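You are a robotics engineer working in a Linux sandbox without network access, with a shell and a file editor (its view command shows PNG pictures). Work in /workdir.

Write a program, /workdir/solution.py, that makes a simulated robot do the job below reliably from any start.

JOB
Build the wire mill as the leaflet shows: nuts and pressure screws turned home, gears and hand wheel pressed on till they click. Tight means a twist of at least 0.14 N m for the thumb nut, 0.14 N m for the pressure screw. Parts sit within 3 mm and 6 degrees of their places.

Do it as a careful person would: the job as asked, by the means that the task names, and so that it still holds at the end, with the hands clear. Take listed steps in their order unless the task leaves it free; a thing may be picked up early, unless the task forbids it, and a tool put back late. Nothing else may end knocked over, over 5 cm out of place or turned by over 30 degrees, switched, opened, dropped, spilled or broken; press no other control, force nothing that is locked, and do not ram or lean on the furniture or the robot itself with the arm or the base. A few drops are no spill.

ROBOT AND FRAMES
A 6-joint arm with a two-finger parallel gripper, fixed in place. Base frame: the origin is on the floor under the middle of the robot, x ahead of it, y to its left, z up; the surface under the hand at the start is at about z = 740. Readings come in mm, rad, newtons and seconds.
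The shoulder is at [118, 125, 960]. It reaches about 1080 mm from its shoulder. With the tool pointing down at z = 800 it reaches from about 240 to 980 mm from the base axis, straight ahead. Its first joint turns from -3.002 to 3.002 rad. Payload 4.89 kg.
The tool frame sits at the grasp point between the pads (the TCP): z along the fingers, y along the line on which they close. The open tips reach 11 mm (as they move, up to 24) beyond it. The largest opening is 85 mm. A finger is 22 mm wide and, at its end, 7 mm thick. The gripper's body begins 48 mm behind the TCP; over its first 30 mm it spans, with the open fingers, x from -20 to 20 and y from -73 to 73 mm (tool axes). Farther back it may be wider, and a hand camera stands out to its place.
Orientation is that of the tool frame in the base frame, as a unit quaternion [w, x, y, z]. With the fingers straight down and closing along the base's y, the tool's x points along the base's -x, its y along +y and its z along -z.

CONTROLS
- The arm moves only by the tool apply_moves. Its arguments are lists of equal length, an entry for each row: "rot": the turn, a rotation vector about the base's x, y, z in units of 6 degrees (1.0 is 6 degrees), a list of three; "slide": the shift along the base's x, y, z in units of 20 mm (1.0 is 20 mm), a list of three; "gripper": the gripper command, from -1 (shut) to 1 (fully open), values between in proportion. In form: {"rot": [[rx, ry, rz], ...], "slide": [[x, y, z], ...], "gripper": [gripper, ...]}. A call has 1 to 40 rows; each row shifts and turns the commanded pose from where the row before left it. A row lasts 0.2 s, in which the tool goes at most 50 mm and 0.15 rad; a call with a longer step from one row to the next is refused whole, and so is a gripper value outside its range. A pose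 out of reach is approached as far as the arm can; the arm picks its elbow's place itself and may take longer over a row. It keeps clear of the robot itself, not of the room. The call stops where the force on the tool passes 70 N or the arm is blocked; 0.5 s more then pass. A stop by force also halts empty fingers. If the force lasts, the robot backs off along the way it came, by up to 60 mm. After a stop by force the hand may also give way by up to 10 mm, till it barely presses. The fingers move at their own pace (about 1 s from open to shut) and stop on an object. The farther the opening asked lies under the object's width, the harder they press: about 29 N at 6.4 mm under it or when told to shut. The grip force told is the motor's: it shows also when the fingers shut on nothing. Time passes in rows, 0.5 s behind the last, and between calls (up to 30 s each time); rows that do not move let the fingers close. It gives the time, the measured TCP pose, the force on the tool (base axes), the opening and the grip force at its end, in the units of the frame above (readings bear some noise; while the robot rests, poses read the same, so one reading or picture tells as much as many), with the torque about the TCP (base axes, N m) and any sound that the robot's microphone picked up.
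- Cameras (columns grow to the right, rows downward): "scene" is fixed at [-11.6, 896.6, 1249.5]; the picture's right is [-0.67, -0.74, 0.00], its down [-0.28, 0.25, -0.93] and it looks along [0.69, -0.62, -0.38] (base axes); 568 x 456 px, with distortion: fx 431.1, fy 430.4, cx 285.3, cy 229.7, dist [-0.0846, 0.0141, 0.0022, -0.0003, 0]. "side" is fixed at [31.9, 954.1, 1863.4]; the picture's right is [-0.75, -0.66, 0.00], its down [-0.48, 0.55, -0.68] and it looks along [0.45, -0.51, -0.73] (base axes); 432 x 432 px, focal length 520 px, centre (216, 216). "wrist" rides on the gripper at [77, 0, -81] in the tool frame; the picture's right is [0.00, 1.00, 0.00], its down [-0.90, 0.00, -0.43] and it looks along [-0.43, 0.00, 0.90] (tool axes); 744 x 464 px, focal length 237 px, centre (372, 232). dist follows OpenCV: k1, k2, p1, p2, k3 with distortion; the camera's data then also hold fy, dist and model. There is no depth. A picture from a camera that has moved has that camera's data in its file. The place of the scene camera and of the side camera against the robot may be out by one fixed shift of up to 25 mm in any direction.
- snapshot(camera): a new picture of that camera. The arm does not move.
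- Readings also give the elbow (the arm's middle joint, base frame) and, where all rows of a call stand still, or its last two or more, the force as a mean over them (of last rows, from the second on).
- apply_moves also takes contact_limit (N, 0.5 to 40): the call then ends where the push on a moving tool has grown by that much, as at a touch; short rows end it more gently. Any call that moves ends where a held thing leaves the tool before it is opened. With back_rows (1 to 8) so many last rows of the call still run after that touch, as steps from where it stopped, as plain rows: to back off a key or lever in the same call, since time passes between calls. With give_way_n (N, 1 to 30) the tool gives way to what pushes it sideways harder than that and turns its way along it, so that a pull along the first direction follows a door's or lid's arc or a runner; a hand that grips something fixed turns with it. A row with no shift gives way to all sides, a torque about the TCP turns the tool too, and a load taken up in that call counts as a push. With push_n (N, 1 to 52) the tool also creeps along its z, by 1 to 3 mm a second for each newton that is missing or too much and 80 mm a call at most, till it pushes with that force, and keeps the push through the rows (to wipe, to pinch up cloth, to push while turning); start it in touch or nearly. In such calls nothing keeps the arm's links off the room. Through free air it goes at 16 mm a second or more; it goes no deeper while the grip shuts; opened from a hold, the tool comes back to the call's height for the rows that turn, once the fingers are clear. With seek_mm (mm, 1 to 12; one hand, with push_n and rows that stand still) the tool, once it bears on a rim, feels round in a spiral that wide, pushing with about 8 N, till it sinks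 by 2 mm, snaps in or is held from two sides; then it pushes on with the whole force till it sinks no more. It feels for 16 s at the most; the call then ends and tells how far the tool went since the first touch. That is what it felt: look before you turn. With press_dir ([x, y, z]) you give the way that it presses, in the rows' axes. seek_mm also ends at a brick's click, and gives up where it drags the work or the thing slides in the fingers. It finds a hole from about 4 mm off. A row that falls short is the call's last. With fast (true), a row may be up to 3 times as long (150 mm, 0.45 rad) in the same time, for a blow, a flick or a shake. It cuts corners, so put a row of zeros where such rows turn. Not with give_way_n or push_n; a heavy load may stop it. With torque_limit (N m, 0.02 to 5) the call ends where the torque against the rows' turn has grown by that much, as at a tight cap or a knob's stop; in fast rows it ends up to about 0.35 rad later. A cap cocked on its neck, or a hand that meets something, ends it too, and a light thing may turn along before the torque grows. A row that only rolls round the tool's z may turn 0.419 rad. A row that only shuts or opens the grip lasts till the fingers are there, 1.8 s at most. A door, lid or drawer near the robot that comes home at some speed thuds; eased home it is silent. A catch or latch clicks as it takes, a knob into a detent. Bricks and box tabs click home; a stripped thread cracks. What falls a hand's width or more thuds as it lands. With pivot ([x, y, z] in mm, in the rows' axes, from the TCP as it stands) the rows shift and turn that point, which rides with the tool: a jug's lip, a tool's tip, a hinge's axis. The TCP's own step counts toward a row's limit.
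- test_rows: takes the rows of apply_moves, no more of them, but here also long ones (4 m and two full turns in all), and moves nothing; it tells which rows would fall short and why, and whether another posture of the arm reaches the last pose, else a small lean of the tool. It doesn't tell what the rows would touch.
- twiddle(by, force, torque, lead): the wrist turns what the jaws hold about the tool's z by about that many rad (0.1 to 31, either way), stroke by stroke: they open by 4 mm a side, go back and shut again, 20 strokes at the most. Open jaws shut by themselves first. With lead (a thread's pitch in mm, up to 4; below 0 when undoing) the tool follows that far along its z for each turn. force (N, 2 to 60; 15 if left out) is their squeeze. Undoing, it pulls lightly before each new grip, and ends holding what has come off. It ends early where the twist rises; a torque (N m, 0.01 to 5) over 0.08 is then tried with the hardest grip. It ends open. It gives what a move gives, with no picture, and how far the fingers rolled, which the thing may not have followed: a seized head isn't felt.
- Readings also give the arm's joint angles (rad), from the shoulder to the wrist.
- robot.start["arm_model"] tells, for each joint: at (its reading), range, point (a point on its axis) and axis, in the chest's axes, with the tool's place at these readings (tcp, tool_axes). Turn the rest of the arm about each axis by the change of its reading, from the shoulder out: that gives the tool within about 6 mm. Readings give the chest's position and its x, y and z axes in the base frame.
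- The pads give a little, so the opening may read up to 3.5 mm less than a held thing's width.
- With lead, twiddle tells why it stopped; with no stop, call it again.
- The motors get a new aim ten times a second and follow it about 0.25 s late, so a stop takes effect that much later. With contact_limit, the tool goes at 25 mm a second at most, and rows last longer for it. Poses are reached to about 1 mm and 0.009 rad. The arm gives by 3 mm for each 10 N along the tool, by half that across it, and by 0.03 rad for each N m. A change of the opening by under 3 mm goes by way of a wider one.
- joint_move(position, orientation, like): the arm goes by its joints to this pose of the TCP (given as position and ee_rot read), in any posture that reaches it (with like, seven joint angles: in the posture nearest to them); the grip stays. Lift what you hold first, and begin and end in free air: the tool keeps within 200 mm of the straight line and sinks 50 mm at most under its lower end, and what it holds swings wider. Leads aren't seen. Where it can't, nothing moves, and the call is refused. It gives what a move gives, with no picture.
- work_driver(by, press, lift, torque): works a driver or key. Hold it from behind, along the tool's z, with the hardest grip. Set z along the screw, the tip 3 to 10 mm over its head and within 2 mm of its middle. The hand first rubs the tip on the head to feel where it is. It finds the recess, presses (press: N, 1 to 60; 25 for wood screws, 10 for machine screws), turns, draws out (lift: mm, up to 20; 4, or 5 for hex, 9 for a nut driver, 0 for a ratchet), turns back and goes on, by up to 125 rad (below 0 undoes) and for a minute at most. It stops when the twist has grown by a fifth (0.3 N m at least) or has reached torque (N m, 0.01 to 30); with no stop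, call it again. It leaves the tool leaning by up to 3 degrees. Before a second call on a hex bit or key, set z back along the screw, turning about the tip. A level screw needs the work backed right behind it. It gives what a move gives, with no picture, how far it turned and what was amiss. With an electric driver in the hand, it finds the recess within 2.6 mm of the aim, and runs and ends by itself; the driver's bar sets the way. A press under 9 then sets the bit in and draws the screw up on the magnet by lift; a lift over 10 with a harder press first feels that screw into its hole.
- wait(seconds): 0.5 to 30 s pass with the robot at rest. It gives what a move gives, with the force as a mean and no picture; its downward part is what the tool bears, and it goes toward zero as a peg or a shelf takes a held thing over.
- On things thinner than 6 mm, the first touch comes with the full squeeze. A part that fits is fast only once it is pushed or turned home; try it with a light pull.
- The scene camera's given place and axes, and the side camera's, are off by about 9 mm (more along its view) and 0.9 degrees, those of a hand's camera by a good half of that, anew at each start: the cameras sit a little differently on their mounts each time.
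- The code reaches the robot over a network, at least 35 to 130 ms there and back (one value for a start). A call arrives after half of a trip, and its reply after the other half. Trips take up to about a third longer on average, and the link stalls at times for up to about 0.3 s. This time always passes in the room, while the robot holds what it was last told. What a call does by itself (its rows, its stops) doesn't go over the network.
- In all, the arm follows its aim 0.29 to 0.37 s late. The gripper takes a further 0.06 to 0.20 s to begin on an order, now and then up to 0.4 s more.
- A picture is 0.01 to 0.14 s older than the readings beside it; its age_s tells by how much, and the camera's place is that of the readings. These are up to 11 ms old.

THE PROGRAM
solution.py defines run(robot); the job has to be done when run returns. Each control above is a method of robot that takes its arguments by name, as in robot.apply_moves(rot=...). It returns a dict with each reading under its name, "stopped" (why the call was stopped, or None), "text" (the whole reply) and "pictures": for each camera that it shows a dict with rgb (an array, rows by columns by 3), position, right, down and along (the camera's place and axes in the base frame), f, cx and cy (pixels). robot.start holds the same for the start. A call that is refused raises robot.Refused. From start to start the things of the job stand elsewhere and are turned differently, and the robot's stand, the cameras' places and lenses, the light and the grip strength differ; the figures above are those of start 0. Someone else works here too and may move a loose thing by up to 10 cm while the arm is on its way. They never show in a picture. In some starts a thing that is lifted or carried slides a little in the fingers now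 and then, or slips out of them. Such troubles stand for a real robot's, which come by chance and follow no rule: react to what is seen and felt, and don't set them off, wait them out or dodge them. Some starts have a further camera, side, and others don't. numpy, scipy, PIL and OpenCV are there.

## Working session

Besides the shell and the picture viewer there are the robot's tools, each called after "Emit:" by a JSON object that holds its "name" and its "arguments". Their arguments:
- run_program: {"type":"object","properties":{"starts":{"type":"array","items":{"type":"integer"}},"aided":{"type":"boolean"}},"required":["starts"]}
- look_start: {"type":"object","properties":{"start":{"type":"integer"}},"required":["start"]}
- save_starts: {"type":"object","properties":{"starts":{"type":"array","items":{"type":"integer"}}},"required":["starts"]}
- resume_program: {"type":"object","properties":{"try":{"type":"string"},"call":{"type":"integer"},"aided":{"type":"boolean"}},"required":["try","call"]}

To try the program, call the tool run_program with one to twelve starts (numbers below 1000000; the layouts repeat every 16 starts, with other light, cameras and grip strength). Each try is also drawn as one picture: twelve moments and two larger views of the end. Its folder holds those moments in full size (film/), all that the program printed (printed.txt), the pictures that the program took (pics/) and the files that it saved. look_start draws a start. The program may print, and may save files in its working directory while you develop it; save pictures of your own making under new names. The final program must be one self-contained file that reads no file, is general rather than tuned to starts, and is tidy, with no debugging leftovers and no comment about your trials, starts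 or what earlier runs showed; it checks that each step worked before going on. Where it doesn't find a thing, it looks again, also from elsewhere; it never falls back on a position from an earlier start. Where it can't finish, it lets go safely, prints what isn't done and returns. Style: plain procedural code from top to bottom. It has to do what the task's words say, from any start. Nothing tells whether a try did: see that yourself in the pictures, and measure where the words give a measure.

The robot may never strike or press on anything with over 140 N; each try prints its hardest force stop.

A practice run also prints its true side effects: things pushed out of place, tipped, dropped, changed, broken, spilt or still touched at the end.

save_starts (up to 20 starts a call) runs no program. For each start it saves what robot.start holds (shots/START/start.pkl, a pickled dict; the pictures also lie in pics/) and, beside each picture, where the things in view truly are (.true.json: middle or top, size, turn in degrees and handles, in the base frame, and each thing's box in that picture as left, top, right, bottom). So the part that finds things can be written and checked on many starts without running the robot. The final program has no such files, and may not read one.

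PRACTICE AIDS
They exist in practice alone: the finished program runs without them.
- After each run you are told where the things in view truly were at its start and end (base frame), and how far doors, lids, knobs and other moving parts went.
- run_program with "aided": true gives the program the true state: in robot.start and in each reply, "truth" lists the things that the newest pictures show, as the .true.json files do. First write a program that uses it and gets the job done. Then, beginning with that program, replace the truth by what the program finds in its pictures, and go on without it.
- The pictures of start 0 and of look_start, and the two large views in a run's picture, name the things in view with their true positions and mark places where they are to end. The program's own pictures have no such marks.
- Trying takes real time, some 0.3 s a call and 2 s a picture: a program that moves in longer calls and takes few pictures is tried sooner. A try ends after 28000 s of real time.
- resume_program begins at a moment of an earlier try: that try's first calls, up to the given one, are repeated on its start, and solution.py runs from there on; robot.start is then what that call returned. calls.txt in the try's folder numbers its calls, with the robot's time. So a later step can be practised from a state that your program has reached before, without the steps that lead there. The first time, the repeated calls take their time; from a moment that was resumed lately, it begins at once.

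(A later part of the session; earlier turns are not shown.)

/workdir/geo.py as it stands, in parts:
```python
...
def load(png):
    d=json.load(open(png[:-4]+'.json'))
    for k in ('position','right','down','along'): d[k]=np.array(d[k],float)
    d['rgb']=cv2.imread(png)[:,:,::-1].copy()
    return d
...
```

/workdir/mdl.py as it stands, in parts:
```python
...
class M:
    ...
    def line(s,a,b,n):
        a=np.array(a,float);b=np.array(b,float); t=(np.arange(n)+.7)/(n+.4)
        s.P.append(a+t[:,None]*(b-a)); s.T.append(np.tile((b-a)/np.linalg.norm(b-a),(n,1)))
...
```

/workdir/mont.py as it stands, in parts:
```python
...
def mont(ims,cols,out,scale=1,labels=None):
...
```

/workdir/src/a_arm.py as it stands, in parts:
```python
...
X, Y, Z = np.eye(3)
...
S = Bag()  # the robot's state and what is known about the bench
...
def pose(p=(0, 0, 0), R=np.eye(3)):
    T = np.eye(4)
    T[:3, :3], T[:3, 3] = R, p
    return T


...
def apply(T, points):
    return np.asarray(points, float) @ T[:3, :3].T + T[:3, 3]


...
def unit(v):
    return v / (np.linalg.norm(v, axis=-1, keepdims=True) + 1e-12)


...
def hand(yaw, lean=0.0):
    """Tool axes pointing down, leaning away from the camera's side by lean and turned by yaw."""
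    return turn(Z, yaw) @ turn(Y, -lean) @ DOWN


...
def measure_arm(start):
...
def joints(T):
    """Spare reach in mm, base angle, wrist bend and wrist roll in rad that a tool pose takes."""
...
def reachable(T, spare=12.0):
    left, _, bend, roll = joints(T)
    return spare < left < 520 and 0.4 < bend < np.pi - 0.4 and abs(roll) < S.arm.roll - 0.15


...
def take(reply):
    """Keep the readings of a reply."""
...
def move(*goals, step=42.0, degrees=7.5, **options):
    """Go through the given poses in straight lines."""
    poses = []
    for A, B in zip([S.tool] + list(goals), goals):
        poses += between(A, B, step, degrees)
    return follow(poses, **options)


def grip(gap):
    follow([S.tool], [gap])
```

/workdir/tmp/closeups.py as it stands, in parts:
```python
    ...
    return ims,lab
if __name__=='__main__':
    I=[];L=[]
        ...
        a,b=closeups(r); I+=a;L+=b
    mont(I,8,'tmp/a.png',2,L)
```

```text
PIC hand_wheel [-63.0,-237.0,36.0] wrist 59.6 1.7 87 85.3
PIC hand_wheel [-63.0,-237.0,36.0] wrist 62.5 1.6 91 85.3
PIC black_pressure_block [-228.0,-185.0,-1.0] wrist 65.5 1.8 94 85.3
PIC black_pressure_block [-228.0,-185.0,-1.0] wrist 68.5 1.8 98 85.3
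PIC red_spring_block [32.0,-159.0,16.0] wrist 71.5 2.3 101 85.3
PIC red_spring_block [32.0,-159.0,16.0] wrist 74.7 1.9 105 85.3
PIC bronze_bearing [-54.0,-126.0,8.0] wrist 78.0 1.9 109 85.3
PIC bronze_bearing [-54.0,-126.0,8.0] wrist 81.2 1.9 112 85.3
PIC red_spring_block [-233.0,-117.0,-1.0] wrist 84.5 1.7 116 85.3
PIC red_spring_block [-233.0,-117.0,-1.0] wrist 88.1 1.6 120 85.3
PIC thumb_nut [-87.0,173.0,7.0] wrist 91.5 1.8 124 85.3
PIC thumb_nut [-87.0,173.0,7.0] wrist 94.7 1.8 128 85.3
PIC black_pressure_block [66.0,175.0,11.0] wrist 98.0 2.3 132 85.3
PIC black_pressure_block [66.0,175.0,11.0] wrist 101.2 1.9 136 85.3
PIC bronze_bearing [-217.0,180.0,-4.0] wrist 104.8 2.1 141 85.3
PIC bronze_bearing [-217.0,180.0,-4.0] wrist 108.0 1.7 145 85.3
PIC thumb_nut [-8.0,213.0,7.0] wrist 111.0 1.8 149 85.3
PIC thumb_nut [-8.0,213.0,7.0] wrist 113.8 1.6 152 85.3
PIC top_plate [70.0,342.0,25.0] wrist 116.8 1.4 155 85.3
PIC top_plate [70.0,342.0,25.0] wrist 119.4 2.0 159 85.3

start 8: the program ran to its end; ended at 114 s after 83 calls; force stops 0; side effects: none; picture: runs/011_start8/film.png
truly, at the start (base frame, mm): bronze bearing middle [697.0, 601.0, 760.0], turned -79.0 degrees; bronze bearing middle [533.0, 164.0, 760.0], turned -33.0 degrees; red spring block middle [717.0, 499.0, 768.0], turned -61.0 degrees; red spring block middle [613.0, 213.0, 768.0], turned 46.0 degrees; black pressure block middle [647.0, 449.0, 763.0], turned 158.0 degrees; black pressure block middle [490.0, 538.0, 751.0], turned 10.0 degrees; grooved roll middle [576.0, 607.0, 772.0], turned 0.0 degrees; plain roll middle [646.0, 618.0, 772.0], turned 0.0 degrees; top plate middle [761.0, 605.0, 777.0], turned -90.0 degrees; brass pinion middle [617.0, -82.0, 759.0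], turned 36.0 degrees; black steel gear middle [571.0, 65.0, 767.0], turned 0.0 degrees; white nylon gear middle [571.0, 5.0, 767.0], turned 0.0 degrees; hand wheel middle [658.0, 114.0, 788.0], turned 180.0 degrees; thumb nut middle [494.0, 353.0, 747.0], turned -86.0 degrees; pressure screw middle [820.0, -16.0, 775.0], turned 14.0 degrees; thumb nut middle [802.0, 690.0, 759.0], turned -105.0 degrees
truly, at the end (base frame, mm): bronze bearing middle [697.0, 601.0, 760.0], turned -79.0 degrees; bronze bearing middle [533.0, 164.0, 760.0], turned -33.0 degrees; red spring block middle [717.0, 499.0, 768.0], turned -61.0 degrees; red spring block middle [613.0, 213.0, 768.0], turned 46.0 degrees; black pressure block middle [647.0, 449.0, 763.0], turned 158.0 degrees; black pressure block middle [490.0, 538.0, 751.0], turned 10.0 degrees; grooved roll middle [576.0, 607.0, 772.0], turned 0.0 degrees; plain roll middle [646.0, 618.0, 772.0], turned 0.0 degrees; top plate middle [761.0, 605.0, 777.0], turned -90.0 degrees; brass pinion middle [617.0, -82.0, 759.0], turned 36.0 degrees; black steel gear middle [571.0, 65.0, 767.0], turned 0.0 degrees; white nylon gear middle [571.0, 5.0, 767.0], turned 0.0 degrees; hand wheel middle [658.0, 114.0, 788.0], turned 180.0 degrees; thumb nut middle [494.0, 353.0, 747.0], turned -86.0 degrees; pressure screw middle [820.0, -16.0, 775.0], turned 14.0 degrees; thumb nut middle [802.0, 690.0, 759.0], turned -105.0 degrees
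ool=np.float64(242.09579), roll=3.05433) (np.float64(350.6539448600887), np.float64(-0.4344973461410741), np.float64(1.5707963267948966), np.float64(-0.4344973461410741)) [-0.435, -0.04, 0.0, 1.929, 1.888, 1.571, -0.435]
PIC cal wrist 3.3 2.0 4 85.3
PIC cal wrist 5.1 2.3 8 85.3
PIC cal wrist 8.5 1.4 11 85.3
PIC cal wrist 13.8 3.8 18 85.3
PIC cal wrist 16.8 1.9 22 85.3
PIC over wrist 21.6 2.1 27 85.3
PIC over wrist 23.4 1.5 30 85.3
PIC over wrist 26.0 1.8 34 85.3
PIC over wrist 27.8 2.9 38 85.3
PIC over wrist 29.6 1.9 41 85.3
PIC over wrist 32.0 1.5 44 85.3
PIC over wrist 33.8 2.3 48 85.3
PIC over wrist 35.6 1.5 51 85.3
PIC over wrist 37.4 1.8 54 85.3
PIC over wrist 39.2 2.1 57 85.3
PIC brass_pinion [-104.0,-432.0,7.0] wrist 41.1 1.9 60 85.3
PIC brass_pinion [-104.0,-432.0,7.0] wrist 43.9 2.6 65 85.3
PIC pressure_screw [99.0,-366.0,23.0] wrist 46.7 4.7 72 85.3
PIC pressure_screw [99.0,-366.0,23.0] wrist 49.5 2.6 77 85.3
PIC black_steel_gear [-150.0,-285.0,15.0] wrist 52.2 2.0 81 85.3
PIC black_steel_gear [-150.0,-285.0,15.0] wrist 55.0 1.8 85 85.3
PIC hand_wheel [-63.0,-236.0,36.0] wrist 57.8 1.7 88 85.3
PIC hand_wheel [-63.0,-236.0,36.0] wrist 60.6 1.4 91 85.3
PIC bronze_bearing [-188.0,-186.0,8.0] wrist 63.4 1.9 94 85.3
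PIC bronze_bearing [-188.0,-186.0,8.0] wrist 66.1 1.4 98 85.3
PIC red_spring_block [-108.0,-137.0,16.0] wrist 68.9 1.9 101 85.3
PIC red_spring_block [-108.0,-137.0,16.0] wrist 72.1 1.3 104 85.3
PIC thumb_nut [-227.0,3.0,-5.0] wrist 75.3 1.7 108 85.3
PIC thumb_nut [-227.0,3.0,-5.0] wrist 79.1 1.4 111 85.3
PIC black_pressure_block [-74.0,99.0,11.0] wrist 82.3 1.6 115 85.3
PIC black_pressure_block [-74.0,99.0,11.0] wrist 85.2 1.5 118 85.3
PIC red_spring_block [-4.0,149.0,16.0] wrist 87.9 1.8 121 85.3
PIC red_spring_block [-4.0,149.0,16.0] wrist 91.1 1.6 125 85.3
PIC black_pressure_block [-231.0,188.0,-1.0] wrist 94.1 1.8 129 85.3
PIC black_pressure_block [-231.0,188.0,-1.0] wrist 97.3 2.1 133 85.3
PIC bronze_bearing [-24.0,251.0,8.0] wrist 100.4 2.1 138 85.3
PIC bronze_bearing [-24.0,251.0,8.0] wrist 103.2 1.6 141 85.3
PIC top_plate [40.0,255.0,25.0] wrist 106.0 1.7 144 85.3
PIC top_plate [40.0,255.0,25.0] wrist 108.5 1.5 147 85.3
SHORT None (np.float64(21.631276512168608), np.float64(20.371314390126738)) (np.float64(-24.44475250319772), np.float64(0.7889026127898844), np.float64(2.3373257942653307), np.float64(0.9407784895606477))
PIC thumb_nut [81.0,340.0,7.0] wrist 110.7 1.5 151 85.3
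PIC thumb_nut [81.0,340.0,7.0] wrist 112.7 1.7 154 85.3

start 10: the program ran to its end; ended at 118 s after 83 calls; force stops 0; side effects: none; picture: runs/011_start10/film.png
truly, at the start (base frame, mm): bronze bearing middle [558.0, 281.0, 760.0], turned -157.0 degrees; bronze bearing middle [502.0, 386.0, 751.0], turned 157.0 degrees; red spring block middle [760.0, 457.0, 768.0], turned -38.0 degrees; red spring block middle [505.0, 453.0, 756.0], turned -123.0 degrees; black pressure block middle [638.0, 446.0, 763.0], turned -96.0 degrees; black pressure block middle [781.0, 255.0, 763.0], turned -85.0 degrees; grooved roll middle [576.0, 607.0, 772.0], turned 0.0 degrees; plain roll middle [646.0, 618.0, 772.0], turned 0.0 degrees; top plate middle [805.0, 644.0, 777.0], turned 73.0 degrees; brass pinion middle [516.0, -50.0, 759.0], turned -67.0 degrees; black steel gear middle [571.0, 65.0, 767.0], turned 0.0 degrees; white nylon gear middle [571.0, 5.0, 767.0], turned 0.0 degrees; hand wheel middle [658.0, 114.0, 788.0], turned 180.0 degrees; thumb nut middle [511.0, 657.0, 751.0], turned 91.0 degrees; pressure screw middle [847.0, -37.0, 763.0], turned 10.0 degrees; thumb nut middle [763.0, 548.0, 759.0], turned 95.0 degrees
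truly, at the end (base frame, mm): bronze bearing middle [558.0, 281.0, 760.0], turned -157.0 degrees; bronze bearing middle [502.0, 386.0, 751.0], turned 157.0 degrees; red spring block middle [760.0, 457.0, 768.0], turned -38.0 degrees; red spring block middle [505.0, 453.0, 756.0], turned -123.0 degrees; black pressure block middle [638.0, 446.0, 763.0], turned -96.0 degrees; black pressure block middle [781.0, 255.0, 763.0], turned -85.0 degrees; grooved roll middle [576.0, 607.0, 772.0], turned 0.0 degrees; plain roll middle [646.0, 618.0, 772.0], turned 0.0 degrees; top plate middle [805.0, 644.0, 777.0], turned 73.0 degrees; brass pinion middle [516.0, -50.0, 759.0], turned -67.0 degrees; black steel gear middle [571.0, 65.0, 767.0], turned 0.0 degrees; white nylon gear middle [571.0, 5.0, 767.0], turned 0.0 degrees; hand wheel middle [658.0, 114.0, 788.0], turned 180.0 degrees; thumb nut middle [511.0, 657.0, 751.0], turned 91.0 degrees; pressure screw middle [847.0, -37.0, 763.0], turned 10.0 degrees; thumb nut middle [763.0, 548.0, 759.0], turned 95.0 degrees
4(242.12235518648407), roll=3.05433) (np.float64(233.0875860943297), np.float64(-0.42025697235654813), np.float64(1.5707963267948966), np.float64(-0.42025697235654813)) [-0.421, 0.201, 0.0, 1.552, 1.754, 1.571, -0.421]
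PIC cal wrist 4.1 2.0 6 85.3
PIC cal wrist 6.8 2.4 11 85.3
PIC cal wrist 10.3 1.8 15 85.3
PIC cal wrist 15.8 3.5 22 85.3
PIC cal wrist 18.9 2.0 26 85.3
PIC over wrist 23.7 2.6 32 85.3
PIC over wrist 25.5 1.5 35 85.3
PIC over wrist 27.3 1.5 38 85.3
PIC over wrist 29.1 2.3 41 85.3
PIC over wrist 30.9 1.9 45 85.3
PIC over wrist 32.5 1.7 47 85.3
PIC over wrist 34.5 2.1 51 85.3
SHORT None (np.float64(8.181686867633111), np.float64(0.16205682887045078)) (np.float64(106.86447070045915), np.float64(0.2912451169296958), np.float64(1.5707963267948966), np.float64(0.29124511692969585))
PIC over wrist 36.3 2.1 54 85.3
PIC over wrist 38.1 1.7 57 85.3
PIC over wrist 39.9 2.6 62 85.3
PIC brass_pinion [-205.0,-400.0,7.0] wrist 41.9 2.0 65 85.3
PIC brass_pinion [-205.0,-400.0,7.0] wrist 44.7 1.8 69 85.3
PIC pressure_screw [126.0,-387.0,11.0] wrist 47.5 2.4 73 85.3
PIC pressure_screw [126.0,-387.0,11.0] wrist 50.3 2.0 77 85.3
PIC black_steel_gear [-150.0,-285.0,15.0] wrist 53.2 1.9 81 85.3
PIC black_steel_gear [-150.0,-285.0,15.0] wrist 56.0 1.6 85 85.3
PIC hand_wheel [-63.0,-236.0,36.0] wrist 58.8 1.8 88 85.3
PIC hand_wheel [-63.0,-236.0,36.0] wrist 61.6 1.5 92 85.3
PIC black_pressure_block [60.0,-95.0,11.0] wrist 64.6 2.2 96 85.3
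PIC black_pressure_block [60.0,-95.0,11.0] wrist 67.4 3.2 102 85.3
PIC bronze_bearing [-163.0,-69.0,8.0] wrist 70.2 4.0 109 85.3
PIC bronze_bearing [-163.0,-69.0,8.0] wrist 73.0 2.5 114 85.3
PIC bronze_bearing [-219.0,36.0,-1.0] wrist 76.2 2.0 118 85.3
PIC bronze_bearing [-219.0,36.0,-1.0] wrist 79.8 1.8 122 85.3
PIC black_pressure_block [-83.0,96.0,11.0] wrist 83.1 1.8 125 85.3
PIC black_pressure_block [-83.0,96.0,11.0] wrist 85.9 1.4 128 85.3
PIC red_spring_block [-216.0,103.0,4.0] wrist 89.1 2.1 132 85.3
PIC red_spring_block [-216.0,103.0,4.0] wrist 92.7 1.6 136 85.3
PIC red_spring_block [39.0,107.0,16.0] wrist 95.9 1.8 140 85.3
PIC red_spring_block [39.0,107.0,16.0] wrist 98.7 1.4 143 85.3
PIC thumb_nut [42.0,198.0,7.0] wrist 101.9 1.7 147 85.3
PIC thumb_nut [42.0,198.0,7.0] wrist 104.7 1.7 150 85.3
PIC top_plate [84.0,294.0,25.0] wrist 107.5 1.8 154 85.3
PIC top_plate [84.0,294.0,25.0] wrist 110.2 1.4 157 85.3
PIC thumb_nut [-210.0,307.0,-1.0] wrist 113.2 1.8 160 85.3
PIC thumb_nut [-210.0,307.0,-1.0] wrist 116.4 2.0 164 85.3

start 11: the program ran to its end; ended at 118 s after 83 calls; force stops 0; side effects: none; picture: runs/011_start11/film.png
truly, at the start (base frame, mm): bronze bearing middle [565.0, 338.0, 756.0], turned 145.0 degrees; bronze bearing middle [868.0, 392.0, 760.0], turned 15.0 degrees; red spring block middle [857.0, 462.0, 768.0], turned 62.0 degrees; red spring block middle [860.0, 339.0, 768.0], turned -176.0 degrees; black pressure block middle [569.0, 444.0, 761.0], turned 129.0 degrees; black pressure block middle [765.0, 465.0, 763.0], turned 43.0 degrees; grooved roll middle [626.0, 607.0, 772.0], turned 0.0 degrees; plain roll middle [696.0, 618.0, 772.0], turned 0.0 degrees; top plate middle [837.0, 667.0, 777.0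], turned 134.0 degrees; brass pinion middle [667.0, -72.0, 759.0], turned -177.0 degrees; black steel gear middle [621.0, 65.0, 767.0], turned 0.0 degrees; white nylon gear middle [621.0, 5.0, 767.0], turned 0.0 degrees; hand wheel middle [708.0, 113.0, 788.0], turned 180.0 degrees; thumb nut middle [679.0, 314.0, 759.0], turned 41.0 degrees; pressure screw middle [764.0, 236.0, 775.0], turned 119.0 degrees; thumb nut middle [620.0, 341.0, 759.0], turned -68.0 degrees
truly, at the end (base frame, mm): bronze bearing middle [565.0, 338.0, 756.0], turned 145.0 degrees; bronze bearing middle [868.0, 392.0, 760.0], turned 15.0 degrees; red spring block middle [857.0, 462.0, 768.0], turned 62.0 degrees; red spring block middle [860.0, 339.0, 768.0], turned -176.0 degrees; black pressure block middle [569.0, 444.0, 761.0], turned 129.0 degrees; black pressure block middle [765.0, 465.0, 763.0], turned 43.0 degrees; grooved roll middle [626.0, 607.0, 772.0], turned 0.0 degrees; plain roll middle [696.0, 618.0, 772.0], turned 0.0 degrees; top plate middle [837.0, 667.0, 777.0], turned 134.0 degrees; brass pinion middle [667.0, -72.0, 759.0], turned -177.0 degrees; black steel gear middle [621.0, 65.0, 767.0], turned 0.0 degrees; white nylon gear middle [621.0, 5.0, 767.0], turned 0.0 degrees; hand wheel middle [708.0, 113.0, 788.0], turned 180.0 degrees; thumb nut middle [679.0, 314.0, 759.0], turned 41.0 degrees; pressure screw middle [764.0, 236.0, 775.0], turned 119.0 degrees; thumb nut middle [620.0, 341.0, 759.0], turned -68.0 degrees
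at64(99.94522), tool=np.float64(242.00754), roll=3.05433) (np.float64(251.1478278162947), np.float64(0.8547997886727259), np.float64(1.5707963267948966), np.float64(0.8547997886727259)) [0.853, 0.14, 0.0, 1.613, 1.752, 1.571, 0.853]
PIC cal wrist 3.1 2.0 4 85.2
PIC cal wrist 4.8 1.9 7 85.2
PIC cal wrist 8.2 2.3 12 85.2
PIC cal wrist 13.5 3.5 20 85.2
PIC cal wrist 16.5 2.0 24 85.2
PIC over wrist 21.4 2.5 30 85.2
PIC over wrist 24.0 1.4 33 85.2
PIC over wrist 25.8 1.5 36 85.2
PIC over wrist 27.5 2.1 39 85.2
PIC over wrist 30.2 1.6 43 85.2
PIC over wrist 32.4 1.5 46 85.2
PIC over wrist 34.4 2.2 49 85.2
PIC over wrist 36.1 1.4 52 85.2
PIC over wrist 37.9 1.5 55 85.2
PIC over wrist 39.6 2.4 59 85.2
PIC brass_pinion [-104.0,-422.0,7.0] wrist 41.6 2.0 62 85.2
PIC brass_pinion [-104.0,-422.0,7.0] wrist 44.3 1.7 66 85.2
PIC black_steel_gear [-150.0,-285.0,15.0] wrist 47.0 2.2 70 85.2
PIC black_steel_gear [-150.0,-285.0,15.0] wrist 49.8 2.3 74 85.2
PIC hand_wheel [-63.0,-237.0,36.0] wrist 52.5 1.9 78 85.2
PIC hand_wheel [-63.0,-237.0,36.0] wrist 55.3 1.9 82 85.2
PIC pressure_screw [-7.0,-114.0,23.0] wrist 58.2 2.4 87 85.2
PIC pressure_screw [-7.0,-114.0,23.0] wrist 61.0 1.9 91 85.2
PIC thumb_nut [-92.0,-36.0,7.0] wrist 63.7 2.7 95 85.2
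PIC thumb_nut [-92.0,-36.0,7.0] wrist 66.5 2.2 100 85.2
PIC bronze_bearing [-206.0,-12.0,4.0] wrist 69.6 3.5 106 85.2
PIC bronze_bearing [-206.0,-12.0,4.0] wrist 73.2 1.9 111 85.2
PIC red_spring_block [89.0,-11.0,16.0] wrist 76.7 1.9 115 85.2
PIC red_spring_block [89.0,-11.0,16.0] wrist 80.3 1.3 119 85.2
PIC thumb_nut [-151.0,-9.0,7.0] wrist 83.6 1.5 122 85.2
PIC thumb_nut [-151.0,-9.0,7.0] wrist 86.3 1.6 126 85.2
PIC bronze_bearing [97.0,42.0,8.0] wrist 89.5 1.9 130 85.2
PIC bronze_bearing [97.0,42.0,8.0] wrist 93.0 1.9 133 85.2
PIC black_pressure_block [-202.0,94.0,9.0] wrist 96.6 1.7 137 85.2
PIC black_pressure_block [-202.0,94.0,9.0] wrist 100.1 1.4 141 85.2
PIC red_spring_block [86.0,112.0,16.0] wrist 103.5 1.6 144 85.2
PIC red_spring_block [86.0,112.0,16.0] wrist 106.6 1.4 147 85.2
PIC black_pressure_block [-6.0,115.0,11.0] wrist 109.9 1.7 151 85.2
PIC black_pressure_block [-6.0,115.0,11.0] wrist 112.7 1.5 154 85.2
SHORT None (np.float64(47.21096736974887), np.float64(14.307330806372265)) (np.float64(-29.972028660882415), np.float64(0.7452514788904369), np.float64(2.3169132484161246), np.float64(0.8877254103318044))
PIC top_plate [66.0,317.0,25.0] wrist 115.2 1.4 158 85.2
PIC top_plate [66.0,317.0,25.0] wrist 117.1 2.6 162 85.2

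start 12: the program ran to its end; ended at 110 s after 83 calls; force stops 0; side effects: none; picture: runs/011_start12/film.png
truly, at the start (base frame, mm): bronze bearing middle [1087.0, -112.0, 754.0], turned -165.0 degrees; bronze bearing middle [816.0, 96.0, 754.0], turned -70.0 degrees; red spring block middle [825.0, -14.0, 768.0], turned -59.0 degrees; red spring block middle [504.0, -210.0, 756.0], turned 60.0 degrees; black pressure block middle [950.0, -48.0, 763.0], turned 98.0 degrees; black pressure block middle [887.0, -273.0, 763.0], turned 9.0 degrees; grooved roll middle [907.0, 92.0, 772.0], turned -45.0 degrees; plain roll middle [964.0, 50.0, 772.0], turned -45.0 degrees; top plate middle [1071.0, -24.0, 777.0], turned -129.0 degrees; brass pinion middle [488.0, -437.0, 759.0], turned 98.0 degrees; black steel gear middle [520.0, -287.0, 767.0], turned -45.0 degrees; white nylon gear middle [478.0, -330.0, 767.0], turned -45.0 degrees; hand wheel middle [616.0, -314.0, 788.0], turned 135.0 degrees; thumb nut middle [799.0, -89.0, 759.0], turned -86.0 degrees; pressure screw middle [439.0, -281.0, 763.0], turned 143.0 degrees; thumb nut middle [855.0, -65.0, 759.0], turned 98.0 degrees
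truly, at the end (base frame, mm): bronze bearing middle [1087.0, -112.0, 754.0], turned -165.0 degrees; bronze bearing middle [816.0, 96.0, 754.0], turned -70.0 degrees; red spring block middle [825.0, -14.0, 768.0], turned -59.0 degrees; red spring block middle [504.0, -210.0, 756.0], turned 60.0 degrees; black pressure block middle [950.0, -48.0, 763.0], turned 98.0 degrees; black pressure block middle [887.0, -273.0, 763.0], turned 9.0 degrees; grooved roll middle [907.0, 92.0, 772.0], turned -45.0 degrees; plain roll middle [964.0, 50.0, 772.0], turned -45.0 degrees; top plate middle [1071.0, -24.0, 777.0], turned -129.0 degrees; brass pinion middle [488.0, -437.0, 759.0], turned 98.0 degrees; black steel gear middle [520.0, -287.0, 767.0], turned -45.0 degrees; white nylon gear middle [478.0, -330.0, 767.0], turned -45.0 degrees; hand wheel middle [616.0, -314.0, 788.0], turned 135.0 degrees; thumb nut middle [799.0, -89.0, 759.0], turned -86.0 degrees; pressure screw middle [439.0, -281.0, 763.0], turned 143.0 degrees; thumb nut middle [855.0, -65.0, 759.0], turned 98.0 degrees
 1.573, -1.196]
PIC cal wrist 3.3 1.9 4 85.3
PIC cal wrist 5.0 1.8 7 85.3
PIC cal wrist 8.2 2.2 13 85.3
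PIC cal wrist 13.5 3.8 20 85.3
PIC cal wrist 16.4 1.9 24 85.3
PIC over wrist 21.1 3.5 31 85.3
PIC over wrist 23.0 1.6 34 85.3
PIC over wrist 25.5 1.6 38 85.3
PIC over wrist 27.2 2.6 41 85.3
PIC over wrist 28.9 2.2 45 85.3
PIC over wrist 31.1 1.7 48 85.3
PIC over wrist 33.1 2.1 51 85.3
PIC over wrist 34.8 2.2 55 85.3
PIC over wrist 36.5 1.8 58 85.3
PIC over wrist 38.2 2.7 62 85.3
PIC brass_pinion [-66.6,-413.7,7.0] wrist 40.9 1.9 66 85.3
PIC brass_pinion [-66.6,-413.7,7.0] wrist 43.6 2.5 71 85.3
PIC pressure_screw [-211.5,-338.0,11.0] wrist 46.3 1.9 74 85.3
PIC pressure_screw [-211.5,-338.0,11.0] wrist 49.0 2.5 79 85.3
PIC black_steel_gear [-150.0,-285.0,15.0] wrist 51.7 1.6 83 85.3
PIC black_steel_gear [-150.0,-285.0,15.0] wrist 54.4 2.1 87 85.3
PIC red_spring_block [-215.8,-241.9,4.0] wrist 57.1 2.0 91 85.3
PIC red_spring_block [-215.8,-241.9,4.0] wrist 59.8 2.8 96 85.3
PIC hand_wheel [-63.0,-236.2,36.0] wrist 62.6 1.9 100 85.3
PIC hand_wheel [-63.0,-236.2,36.0] wrist 65.3 3.0 105 85.3
PIC black_pressure_block [99.6,-15.6,11.0] wrist 68.6 2.6 110 85.3
PIC black_pressure_block [99.6,-15.6,11.0] wrist 72.1 1.7 115 85.3
PIC thumb_nut [-92.7,52.3,7.0] wrist 75.2 1.6 119 85.3
PIC thumb_nut [-92.7,52.3,7.0] wrist 77.9 1.8 123 85.3
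PIC thumb_nut [-70.1,108.9,7.0] wrist 80.6 1.5 126 85.3
PIC thumb_nut [-70.1,108.9,7.0] wrist 83.3 2.0 129 85.3
PIC red_spring_block [-127.4,123.7,16.0] wrist 86.0 1.7 133 85.3
PIC red_spring_block [-127.4,123.7,16.0] wrist 89.1 2.1 137 85.3
PIC black_pressure_block [-14.9,188.1,11.0] wrist 91.8 1.6 140 85.3
PIC black_pressure_block [-14.9,188.1,11.0] wrist 94.5 1.7 144 85.3
PIC bronze_bearing [-211.5,195.1,2.0] wrist 97.2 1.5 147 85.3
PIC bronze_bearing [-211.5,195.1,2.0] wrist 99.9 2.0 150 85.3
SHORT None (np.float64(42.04425779115069), np.float64(9.268932108307776)) (np.float64(-33.82011409813026), np.float64(-0.07612737425765825), np.float64(2.2990679164811425), np.float64(0.8455215389153972))
PIC bronze_bearing [127.2,239.7,2.0] wrist 102.5 1.7 154 85.3
PIC bronze_bearing [127.2,239.7,2.0] wrist 104.4 1.3 156 85.3
SHORT None (np.float64(37.758369294896276), np.float64(16.16223916579333)) (np.float64(-24.849966573076927), np.float64(0.017588271469491185), np.float64(2.34360545064599), np.float64(0.9583328503223443))
PIC top_plate [53.6,290.6,25.0] wrist 106.3 2.0 160 85.3
PIC top_plate [53.6,290.6,25.0] wrist 108.0 1.7 163 85.3

start 13: the program ran to its end; ended at 114 s after 83 calls; force stops 0; side effects: none; picture: runs/011_start13/film.png
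truly, at the start (base frame, mm): bronze bearing middle [594.0, 761.0, 760.0], turned -4.0 degrees; bronze bearing middle [399.0, 560.0, 748.0], turned -133.0 degrees; red spring block middle [389.0, 745.0, 756.0], turned -1.0 degrees; red spring block middle [584.0, 272.0, 768.0], turned 161.0 degrees; black pressure block middle [485.0, 249.0, 763.0], turned -20.0 degrees; black pressure block middle [713.0, 267.0, 763.0], turned -149.0 degrees; grooved roll middle [476.0, 707.0, 772.0], turned 0.0 degrees; plain roll middle [546.0, 717.0, 772.0], turned 0.0 degrees; top plate middle [717.0, 746.0, 777.0], turned -159.0 degrees; brass pinion middle [432.0, 265.0, 771.0], turned 160.0 degrees; black steel gear middle [471.0, 165.0, 767.0], turned 0.0 degrees; white nylon gear middle [471.0, 105.0, 767.0], turned 0.0 degrees; hand wheel middle [558.0, 213.0, 788.0], turned 180.0 degrees; thumb nut middle [400.0, 444.0, 747.0], turned 140.0 degrees; pressure screw middle [767.0, 79.0, 763.0], turned 115.0 degrees; thumb nut middle [662.0, 659.0, 759.0], turned -139.0 degrees
truly, at the end (base frame, mm): bronze bearing middle [594.0, 761.0, 760.0], turned -4.0 degrees; bronze bearing middle [399.0, 560.0, 748.0], turned -133.0 degrees; red spring block middle [389.0, 745.0, 756.0], turned -1.0 degrees; red spring block middle [584.0, 272.0, 768.0], turned 161.0 degrees; black pressure block middle [485.0, 249.0, 763.0], turned -20.0 degrees; black pressure block middle [713.0, 267.0, 763.0], turned -149.0 degrees; grooved roll middle [476.0, 707.0, 772.0], turned 0.0 degrees; plain roll middle [546.0, 717.0, 772.0], turned 0.0 degrees; top plate middle [717.0, 746.0, 777.0], turned -159.0 degrees; brass pinion middle [432.0, 265.0, 771.0], turned 160.0 degrees;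 black steel gear middle [471.0, 165.0, 767.0], turned 0.0 degrees; white nylon gear middle [471.0, 105.0, 767.0], turned 0.0 degrees; hand wheel middle [558.0, 213.0, 788.0], turned 180.0 degrees; thumb nut middle [400.0, 444.0, 747.0], turned 140.0 degrees; pressure screw middle [767.0, 79.0, 763.0], turned 115.0 degrees; thumb nut middle [662.0, 659.0, 759.0], turned -139.0 degrees
t64(242.10000000000002), roll=3.05433) (np.float64(220.17244688092728), np.float64(0.5642797978888958), np.float64(1.5707963267948966), np.float64(0.5642797978888958)) [0.564, 0.195, 0.0, 1.506, 1.702, 1.571, 0.564]
PIC cal wrist 1.8 1.4 3 85.2
PIC cal wrist 3.6 1.8 6 85.2
PIC cal wrist 7.0 2.3 11 85.2
PIC cal wrist 12.4 2.7 17 85.2
PIC cal wrist 15.4 1.8 21 85.2
PIC over wrist 20.4 2.4 26 85.2
PIC over wrist 22.4 2.1 30 85.2
PIC over wrist 24.4 1.9 34 85.2
PIC over wrist 26.2 4.3 40 85.2
PIC over wrist 28.1 2.4 45 85.2
PIC over wrist 29.7 1.5 47 85.2
PIC over wrist 31.7 1.7 50 85.2
PIC over wrist 33.5 1.8 53 85.2
PIC over wrist 35.5 1.4 55 85.2
PIC over wrist 37.3 1.9 58 85.2
PIC pressure_screw [146.0,-371.0,11.0] wrist 39.3 1.3 61 85.2
PIC pressure_screw [146.0,-371.0,11.0] wrist 42.1 1.5 64 85.2
PIC black_steel_gear [-150.0,-285.0,15.0] wrist 44.9 1.9 68 85.2
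PIC black_steel_gear [-150.0,-285.0,15.0] wrist 47.7 1.7 71 85.2
PIC hand_wheel [-63.0,-237.0,36.0] wrist 50.5 1.7 74 85.2
PIC hand_wheel [-63.0,-237.0,36.0] wrist 53.3 1.5 77 85.2
PIC black_pressure_block [-136.0,-201.0,11.0] wrist 56.2 2.1 81 85.2
PIC black_pressure_block [-136.0,-201.0,11.0] wrist 59.0 1.7 85 85.2
PIC brass_pinion [-189.0,-185.0,19.0] wrist 61.8 1.9 88 85.2
PIC brass_pinion [-189.0,-185.0,19.0] wrist 64.6 1.7 92 85.2
PIC black_pressure_block [92.0,-183.0,11.0] wrist 67.4 2.3 96 85.2
PIC black_pressure_block [92.0,-183.0,11.0] wrist 70.2 1.9 100 85.2
PIC red_spring_block [-37.0,-178.0,16.0] wrist 73.1 1.9 104 85.2
PIC red_spring_block [-37.0,-178.0,16.0] wrist 76.4 1.6 107 85.2
PIC thumb_nut [-221.0,-6.0,-5.0] wrist 79.6 1.7 111 85.2
PIC thumb_nut [-221.0,-6.0,-5.0] wrist 83.2 1.4 115 85.2
PIC bronze_bearing [-222.0,110.0,-4.0] wrist 86.8 1.8 119 85.2
PIC bronze_bearing [-222.0,110.0,-4.0] wrist 90.4 1.5 123 85.2
PIC thumb_nut [41.0,209.0,7.0] wrist 94.0 1.7 127 85.2
PIC thumb_nut [41.0,209.0,7.0] wrist 96.8 1.8 131 85.2
PIC red_spring_block [-232.0,295.0,4.0] wrist 99.7 2.0 135 85.2
PIC red_spring_block [-232.0,295.0,4.0] wrist 102.5 1.4 138 85.2
SHORT None (np.float64(38.08764272917372), np.float64(8.69282196249763)) (np.float64(-21.513859182318015), np.float64(0.8974382643923906), np.float64(2.381501800108727), np.float64(1.0815400135388926))
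PIC top_plate [96.0,296.0,25.0] wrist 105.2 1.6 141 85.2
PIC top_plate [96.0,296.0,25.0] wrist 107.5 1.3 144 85.2
PIC bronze_bearing [-27.0,311.0,8.0] wrist 109.9 1.2 147 85.2
PIC bronze_bearing [-27.0,311.0,8.0] wrist 112.6 1.4 149 85.2

start 14: the program ran to its end; ended at 120 s after 83 calls; force stops 0; side effects: none; picture: runs/011_start14/film.png
truly, at the start (base frame, mm): bronze bearing middle [640.0, 249.0, 760.0], turned -134.0 degrees; bronze bearing middle [620.0, 43.0, 760.0], turned -8.0 degrees; red spring block middle [774.0, 539.0, 768.0], turned 142.0 degrees; red spring block middle [709.0, 236.0, 768.0], turned 79.0 degrees; black pressure block middle [483.0, 228.0, 763.0], turned -178.0 degrees; black pressure block middle [773.0, 180.0, 763.0], turned 119.0 degrees; grooved roll middle [526.0, 607.0, 772.0], turned 0.0 degrees; plain roll middle [596.0, 618.0, 772.0], turned 0.0 degrees; top plate middle [692.0, 639.0, 777.0], turned 61.0 degrees; brass pinion middle [450.0, 144.0, 759.0], turned -166.0 degrees; black steel gear middle [521.0, 65.0, 767.0], turned 0.0 degrees; white nylon gear middle [521.0, 5.0, 767.0], turned 0.0 degrees; hand wheel middle [608.0, 114.0, 788.0], turned 180.0 degrees; thumb nut middle [589.0, 502.0, 759.0], turned 80.0 degrees; pressure screw middle [537.0, 336.0, 775.0], turned -178.0 degrees; thumb nut middle [580.0, 226.0, 759.0], turned 105.0 degrees
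truly, at the end (base frame, mm): bronze bearing middle [640.0, 249.0, 760.0], turned -134.0 degrees; bronze bearing middle [620.0, 43.0, 760.0], turned -8.0 degrees; red spring block middle [774.0, 539.0, 768.0], turned 142.0 degrees; red spring block middle [709.0, 236.0, 768.0], turned 79.0 degrees; black pressure block middle [483.0, 228.0, 763.0], turned -178.0 degrees; black pressure block middle [773.0, 180.0, 763.0], turned 119.0 degrees; grooved roll middle [526.0, 607.0, 772.0], turned 0.0 degrees; plain roll middle [596.0, 618.0, 772.0], turned 0.0 degrees; top plate middle [692.0, 639.0, 777.0], turned 61.0 degrees; brass pinion middle [450.0, 144.0, 759.0], turned -166.0 degrees; black steel gear middle [521.0, 65.0, 767.0], turned 0.0 degrees; white nylon gear middle [521.0, 5.0, 767.0], turned 0.0 degrees; hand wheel middle [608.0, 114.0, 788.0], turned 180.0 degrees; thumb nut middle [589.0, 502.0, 759.0], turned 80.0 degrees; pressure screw middle [537.0, 336.0, 775.0], turned -178.0 degrees; thumb nut middle [580.0, 226.0, 759.0], turned 105.0 degrees
MILL [671. 350. 752.] 0.0 namespace(base=array([6.010e+01, 2.000e-01, 9.601e+02]), side=np.float64(134.05954), stretch=np.float64(817.0684315610233), wrist=np.float64(100.02108000000003), tool=np.float64(242.09805000000003), roll=3.05433) (np.float64(221.00613795327263), np.float64(0.6466780088697143), np.float64(1.5707963267948966), np.float64(0.6466780088697144)) [0.646, 0.185, 0.0, 1.506, 1.691, 1.571, 0.646]
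PIC cal wrist 3.1 2.1 4 85.0
PIC cal wrist 6.0 2.3 8 85.0
PIC cal wrist 9.4 1.7 13 85.0
PIC cal wrist 15.0 3.5 19 85.0
PIC cal wrist 18.0 1.8 23 85.0
PIC over wrist 22.9 2.6 29 85.0
PIC over wrist 24.8 1.4 32 85.0
PIC over wrist 26.6 2.4 36 85.0
PIC over wrist 28.5 4.8 43 85.0
PIC over wrist 30.5 2.3 46 85.0
PIC over wrist 32.0 1.3 49 85.0
PIC over wrist 34.0 2.0 52 85.0
PIC over wrist 35.9 1.6 55 85.0
PIC over wrist 37.7 1.4 57 85.0
PIC over wrist 39.6 1.6 60 85.0
PIC bronze_bearing [-51.0,-307.0,8.0] wrist 41.8 1.6 63 85.0
PIC bronze_bearing [-51.0,-307.0,8.0] wrist 44.6 1.7 66 85.0
PIC black_steel_gear [-150.0,-285.0,15.0] wrist 47.5 1.3 69 85.0
PIC black_steel_gear [-150.0,-285.0,15.0] wrist 50.4 2.2 73 85.0
PIC hand_wheel [-63.0,-236.0,36.0] wrist 53.2 1.7 76 85.0
PIC hand_wheel [-63.0,-236.0,36.0] wrist 56.1 1.8 79 85.0
PIC brass_pinion [-221.0,-206.0,7.0] wrist 59.0 1.4 82 85.0
PIC brass_pinion [-221.0,-206.0,7.0] wrist 61.8 1.7 86 85.0
PIC black_pressure_block [102.0,-170.0,11.0] wrist 64.7 1.3 89 85.0
PIC black_pressure_block [102.0,-170.0,11.0] wrist 68.4 2.2 93 85.0
PIC thumb_nut [-91.0,-124.0,7.0] wrist 72.0 1.8 98 85.0
PIC thumb_nut [-91.0,-124.0,7.0] wrist 75.3 2.4 102 85.0
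PIC black_pressure_block [-188.0,-122.0,11.0] wrist 78.6 1.5 106 85.0
PIC black_pressure_block [-188.0,-122.0,11.0] wrist 82.2 2.0 110 85.0
PIC red_spring_block [38.0,-114.0,16.0] wrist 85.5 1.5 114 85.0
PIC red_spring_block [38.0,-114.0,16.0] wrist 88.4 1.7 118 85.0
PIC bronze_bearing [-31.0,-101.0,8.0] wrist 91.2 1.5 121 85.0
PIC bronze_bearing [-31.0,-101.0,8.0] wrist 94.1 1.5 125 85.0
PIC pressure_screw [-134.0,-14.0,23.0] wrist 97.0 1.3 128 85.0
PIC pressure_screw [-134.0,-14.0,23.0] wrist 99.8 2.0 132 85.0
PIC thumb_nut [-82.0,152.0,7.0] wrist 102.7 1.4 135 85.0
PIC thumb_nut [-82.0,152.0,7.0] wrist 106.0 1.6 139 85.0
PIC red_spring_block [103.0,189.0,16.0] wrist 108.8 1.4 142 85.0
PIC red_spring_block [103.0,189.0,16.0] wrist 111.7 1.5 145 85.0
PIC top_plate [21.0,289.0,25.0] wrist 114.8 1.2 148 85.0
PIC top_plate [21.0,289.0,25.0] wrist 117.6 1.4 151 85.0

start 15: the program ran to its end; ended at 117 s after 83 calls; force stops 0; side effects: none; picture: runs/011_start15/film.png
truly, at the start (base frame, mm): bronze bearing middle [668.0, 591.0, 760.0], turned -155.0 degrees; bronze bearing middle [753.0, 552.0, 760.0], turned -101.0 degrees; red spring block middle [638.0, 845.0, 751.0], turned 117.0 degrees; red spring block middle [792.0, 281.0, 768.0], turned -90.0 degrees; black pressure block middle [587.0, 221.0, 763.0], turned 55.0 degrees; black pressure block middle [720.0, 149.0, 763.0], turned 110.0 degrees; grooved roll middle [576.0, 707.0, 772.0], turned 0.0 degrees; plain roll middle [646.0, 718.0, 772.0], turned 0.0 degrees; top plate middle [733.0, 744.0, 777.0], turned -54.0 degrees; brass pinion middle [825.0, 38.0, 753.0], turned -34.0 degrees; black steel gear middle [571.0, 165.0, 767.0], turned 0.0 degrees; white nylon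 gear middle [571.0, 105.0, 767.0], turned 0.0 degrees; hand wheel middle [658.0, 214.0, 788.0], turned 180.0 degrees; thumb nut middle [635.0, 455.0, 759.0], turned -35.0 degrees; pressure screw middle [517.0, 228.0, 763.0], turned 69.0 degrees; thumb nut middle [647.0, 289.0, 759.0], turned 8.0 degrees
truly, at the end (base frame, mm): bronze bearing middle [668.0, 591.0, 760.0], turned -155.0 degrees; bronze bearing middle [753.0, 552.0, 760.0], turned -101.0 degrees; red spring block middle [638.0, 845.0, 751.0], turned 117.0 degrees; red spring block middle [792.0, 281.0, 768.0], turned -90.0 degrees; black pressure block middle [587.0, 221.0, 763.0], turned 55.0 degrees; black pressure block middle [720.0, 149.0, 763.0], turned 110.0 degrees; grooved roll middle [576.0, 707.0, 772.0], turned 0.0 degrees; plain roll middle [646.0, 718.0, 772.0], turned 0.0 degrees; top plate middle [733.0, 744.0, 777.0], turned -54.0 degrees; brass pinion middle [825.0, 38.0, 753.0], turned -34.0 degrees; black steel gear middle [571.0, 165.0, 767.0], turned 0.0 degrees; white nylon gear middle [571.0, 105.0, 767.0], turned 0.0 degrees; hand wheel middle [658.0, 214.0, 788.0], turned 180.0 degrees; thumb nut middle [635.0, 455.0, 759.0], turned -35.0 degrees; pressure screw middle [517.0, 228.0, 763.0], turned 69.0 degrees; thumb nut middle [647.0, 289.0, 759.0], turned 8.0 degrees
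at64(-25.881060842430884), np.float64(0.9530702926633878), np.float64(2.122335650306895), np.float64(0.8230111818916217))
PIC over wrist 33.1 1.9 49 85.0
PIC over wrist 35.2 1.5 52 85.0
PIC over wrist 37.1 1.6 55 85.0
PIC over wrist 39.9 2.3 59 85.0
PIC over wrist 41.8 1.8 62 85.0
SHORT None (np.float64(6.039911479032534), np.float64(0.2929452494825812)) (np.float64(159.31693220798047), np.float64(-0.1215950651203224), np.float64(1.6927385577577185), np.float64(0.47502855199257565))
PIC brass_pinion [104.0,-412.0,1.0] wrist 43.8 1.8 66 85.0
PIC brass_pinion [104.0,-412.0,1.0] wrist 47.7 2.6 71 85.0
PIC black_pressure_block [-1.0,-301.0,11.0] wrist 50.8 1.7 75 85.0
PIC black_pressure_block [-1.0,-301.0,11.0] wrist 53.6 2.4 79 85.0
PIC black_steel_gear [-150.0,-285.0,15.0] wrist 56.6 2.0 84 85.0
PIC black_steel_gear [-150.0,-285.0,15.0] wrist 59.5 2.1 88 85.0
PIC hand_wheel [-63.0,-236.0,36.0] wrist 62.4 1.4 91 85.0
PIC hand_wheel [-63.0,-236.0,36.0] wrist 65.3 2.3 96 85.0
PIC black_pressure_block [-134.0,-229.0,11.0] wrist 68.2 2.9 101 85.0
PIC black_pressure_block [-134.0,-229.0,11.0] wrist 71.1 4.7 109 85.0
PIC pressure_screw [-204.0,-222.0,11.0] wrist 74.0 2.4 114 85.0
PIC pressure_screw [-204.0,-222.0,11.0] wrist 76.8 2.2 118 85.0
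PIC red_spring_block [71.0,-169.0,16.0] wrist 79.7 1.8 121 85.0
PIC red_spring_block [71.0,-169.0,16.0] wrist 83.0 1.9 125 85.0
PIC thumb_nut [-74.0,-161.0,7.0] wrist 86.3 1.6 129 85.0
PIC thumb_nut [-74.0,-161.0,7.0] wrist 89.6 1.9 133 85.0
PIC thumb_nut [-86.0,5.0,7.0] wrist 92.5 1.7 137 85.0
PIC thumb_nut [-86.0,5.0,7.0] wrist 95.4 1.9 140 85.0
PIC bronze_bearing [32.0,102.0,8.0] wrist 98.3 1.4 143 85.0
PIC bronze_bearing [32.0,102.0,8.0] wrist 101.1 1.8 147 85.0
PIC bronze_bearing [-53.0,141.0,8.0] wrist 104.0 1.5 150 85.0
PIC bronze_bearing [-53.0,141.0,8.0] wrist 107.3 1.7 154 85.0
SHORT None (np.float64(26.703503089026075), np.float64(13.045049978964743)) (np.float64(-28.248080542036973), np.float64(0.8826837898388762), np.float64(2.3760909961012033), np.float64(1.0616734370790852))
PIC top_plate [12.0,294.0,25.0] wrist 110.0 1.5 157 85.0
PIC top_plate [12.0,294.0,25.0] wrist 112.4 1.8 161 85.0
SHORT None (np.float64(107.57053509590185), np.float64(33.48812138604194)) (np.float64(-69.7037018211671), np.float64(1.0243600746208201), np.float64(2.41937514952099), np.float64(1.2611493895686512))
PIC red_spring_block [-83.0,395.0,-1.0] wrist 113.8 2.0 164 85.0
PIC red_spring_block [-83.0,395.0,-1.0] wrist 115.3 1.5 166 85.0
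```

```bash
cd /workdir
cat > solution.py <<'E'
exec(open('/workdir/src/a_arm.py').read())
import pickle
def run(robot):
    S.robot=robot; S.mill=np.eye(4); measure_arm(robot.start); S.asked=85; take(robot.start)
    c=robot.start['pictures']['scene']; p,r,d,a=[np.array(c[k],float) for k in('position','right','down','along')]
    d=unit(d); a=unit(a-d*(a@d)); r=np.cross(d,a); out=[]
    P=p+a*400+d*105
    for name,x,gaps in (('front',-a,(85,45,23,0)),('side',r,(85,0)),('back',a,(85,)),('side2',-r,(85,))):
        T=pose(P,np.c_[x,np.cross(d,x),d])
        if not reachable(T): print('no',name,joints(T)); continue
        move(T); move(T)
        for g in gaps:
            grip(g); out.append((name,S.gap,S.tool,robot.snapshot(camera='scene')['pictures']['scene']))
    pickle.dump(out,open('hand.pkl','wb'))
E
```

```text
(no output)
```

Emit:
{"name": "run_program", "arguments": {"starts": [0], "aided": true}}

```text
start 0: the program ran to its end; ended at 28 s after 20 calls; force stops 0; side effects: none; picture: runs/012_start0/film.png
truly, at the start (base frame, mm): bronze bearing middle [564.0, 223.0, 756.0], turned 124.0 degrees; bronze bearing middle [883.0, 219.0, 757.0], turned -81.0 degrees; red spring block middle [688.0, 196.0, 768.0], turned -138.0 degrees; red spring block middle [784.0, -50.0, 756.0], turned -91.0 degrees; black pressure block middle [745.0, 216.0, 763.0], turned -60.0 degrees; black pressure block middle [890.0, 94.0, 758.0], turned 96.0 degrees; grooved roll middle [626.0, 607.0, 772.0], turned 0.0 degrees; plain roll middle [696.0, 618.0, 772.0], turned 0.0 degrees; top plate middle [833.0, 680.0, 777.0], turned 131.0 degrees; brass pinion middle [599.0, -51.0, 759.0], turned -136.0 degrees; black steel gear middle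 [621.0, 65.0, 767.0], turned 0.0 degrees; white nylon gear middle [621.0, 5.0, 767.0], turned 0.0 degrees; hand wheel middle [708.0, 114.0, 788.0], turned 180.0 degrees; thumb nut middle [677.0, 423.0, 759.0], turned 120.0 degrees; pressure screw middle [854.0, 153.0, 775.0], turned 122.0 degrees; thumb nut middle [563.0, 359.0, 751.0], turned -90.0 degrees
truly, at the end (base frame, mm): bronze bearing middle [564.0, 223.0, 756.0], turned 124.0 degrees; bronze bearing middle [883.0, 219.0, 757.0], turned -81.0 degrees; red spring block middle [688.0, 196.0, 768.0], turned -138.0 degrees; red spring block middle [784.0, -50.0, 756.0], turned -91.0 degrees; black pressure block middle [745.0, 216.0, 763.0], turned -60.0 degrees; black pressure block middle [890.0, 94.0, 758.0], turned 96.0 degrees; grooved roll middle [626.0, 607.0, 772.0], turned 0.0 degrees; plain roll middle [696.0, 618.0, 772.0], turned 0.0 degrees; top plate middle [833.0, 680.0, 777.0], turned 131.0 degrees; brass pinion middle [599.0, -51.0, 759.0], turned -136.0 degrees; black steel gear middle [621.0, 65.0, 767.0], turned 0.0 degrees; white nylon gear middle [621.0, 5.0, 767.0], turned 0.0 degrees; hand wheel middle [708.0, 114.0, 788.0], turned 180.0 degrees; thumb nut middle [677.0, 423.0, 759.0], turned 120.0 degrees; pressure screw middle [854.0, 153.0, 775.0], turned 122.0 degrees; thumb nut middle [563.0, 359.0, 751.0], turned -90.0 degrees
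no side2 (np.float64(213.17833808591286), np.float64(0.991213250102843), np.float64(1.1896485067506046), np.float64(-2.9723270495526144))
```

```bash
cd /workdir && cat > tmp/hand.py <<'E'
import sys; sys.path.insert(0,'/workdir')
exec(open('/workdir/src/a_arm.py').read())
import pickle; from mont import *
D=pickle.load(open('runs/012_start0/hand.pkl','rb'))
def pj(c,X):
    R=np.stack([c['right'],c['down'],c['along']],1); q=(X-np.array(c['position']))@R
    K=np.array([[c['f'],0,c['cx']],[0,c.get('fy',c['f']),c['cy']],[0,0,1]])
    return cv2.projectPoints(q.reshape(-1,1,3),np.zeros(3),np.zeros(3),K,np.array(c.get('dist',np.zeros(5)),float))[0].reshape(X.shape[:-1]+(2,))
def ortho(k,off=(0,0,0),s=2.5,zr=(-260,40),w=130):
    n,g,T,c=D[k]; u=np.arange(-w,w,1/s); z=np.arange(*zr,1/s); U,Zz=np.meshgrid(u,z)
    Xt=np.stack([U,0*U,Zz] if n=='side' else [0*U,U,Zz],-1)
    uv=pj(c,apply(T,Xt)+off).astype(np.float32)
    im=cv2.remap((255*(c['rgb'][:,:,::-1]/255.)**.55).astype(np.uint8),uv[...,0],uv[...,1],cv2.INTER_CUBIC)
    o=im.copy()
    for a in range(-120,130,20):
        cv2.line(o,(int((a+w)*s),0),(int((a+w)*s),im.shape[0]),(0,0,255) if a==0 else (255,255,0),1); cv2.putText(im,str(a),(int((a+w)*s)-8,im.shape[0]-4),0,.35,(0,0,255))
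    for a in range(zr[0],zr[1],20):
        cv2.line(o,(0,int((a-zr[0])*s)),(im.shape[1],int((a-zr[0])*s)),(0,0,255) if a==0 else (255,255,0),1); cv2.putText(im,str(a),(0,int((a-zr[0])*s)),0,.35,(0,0,255))
    return cv2.addWeighted(im,.7,o,.3,0)
if __name__=='__main__':
    mont([ortho(k) for k in (0,2,3,4,5,6)],3,'tmp/a.png')
E
python3 tmp/hand.py
```

```text
(no output)
```

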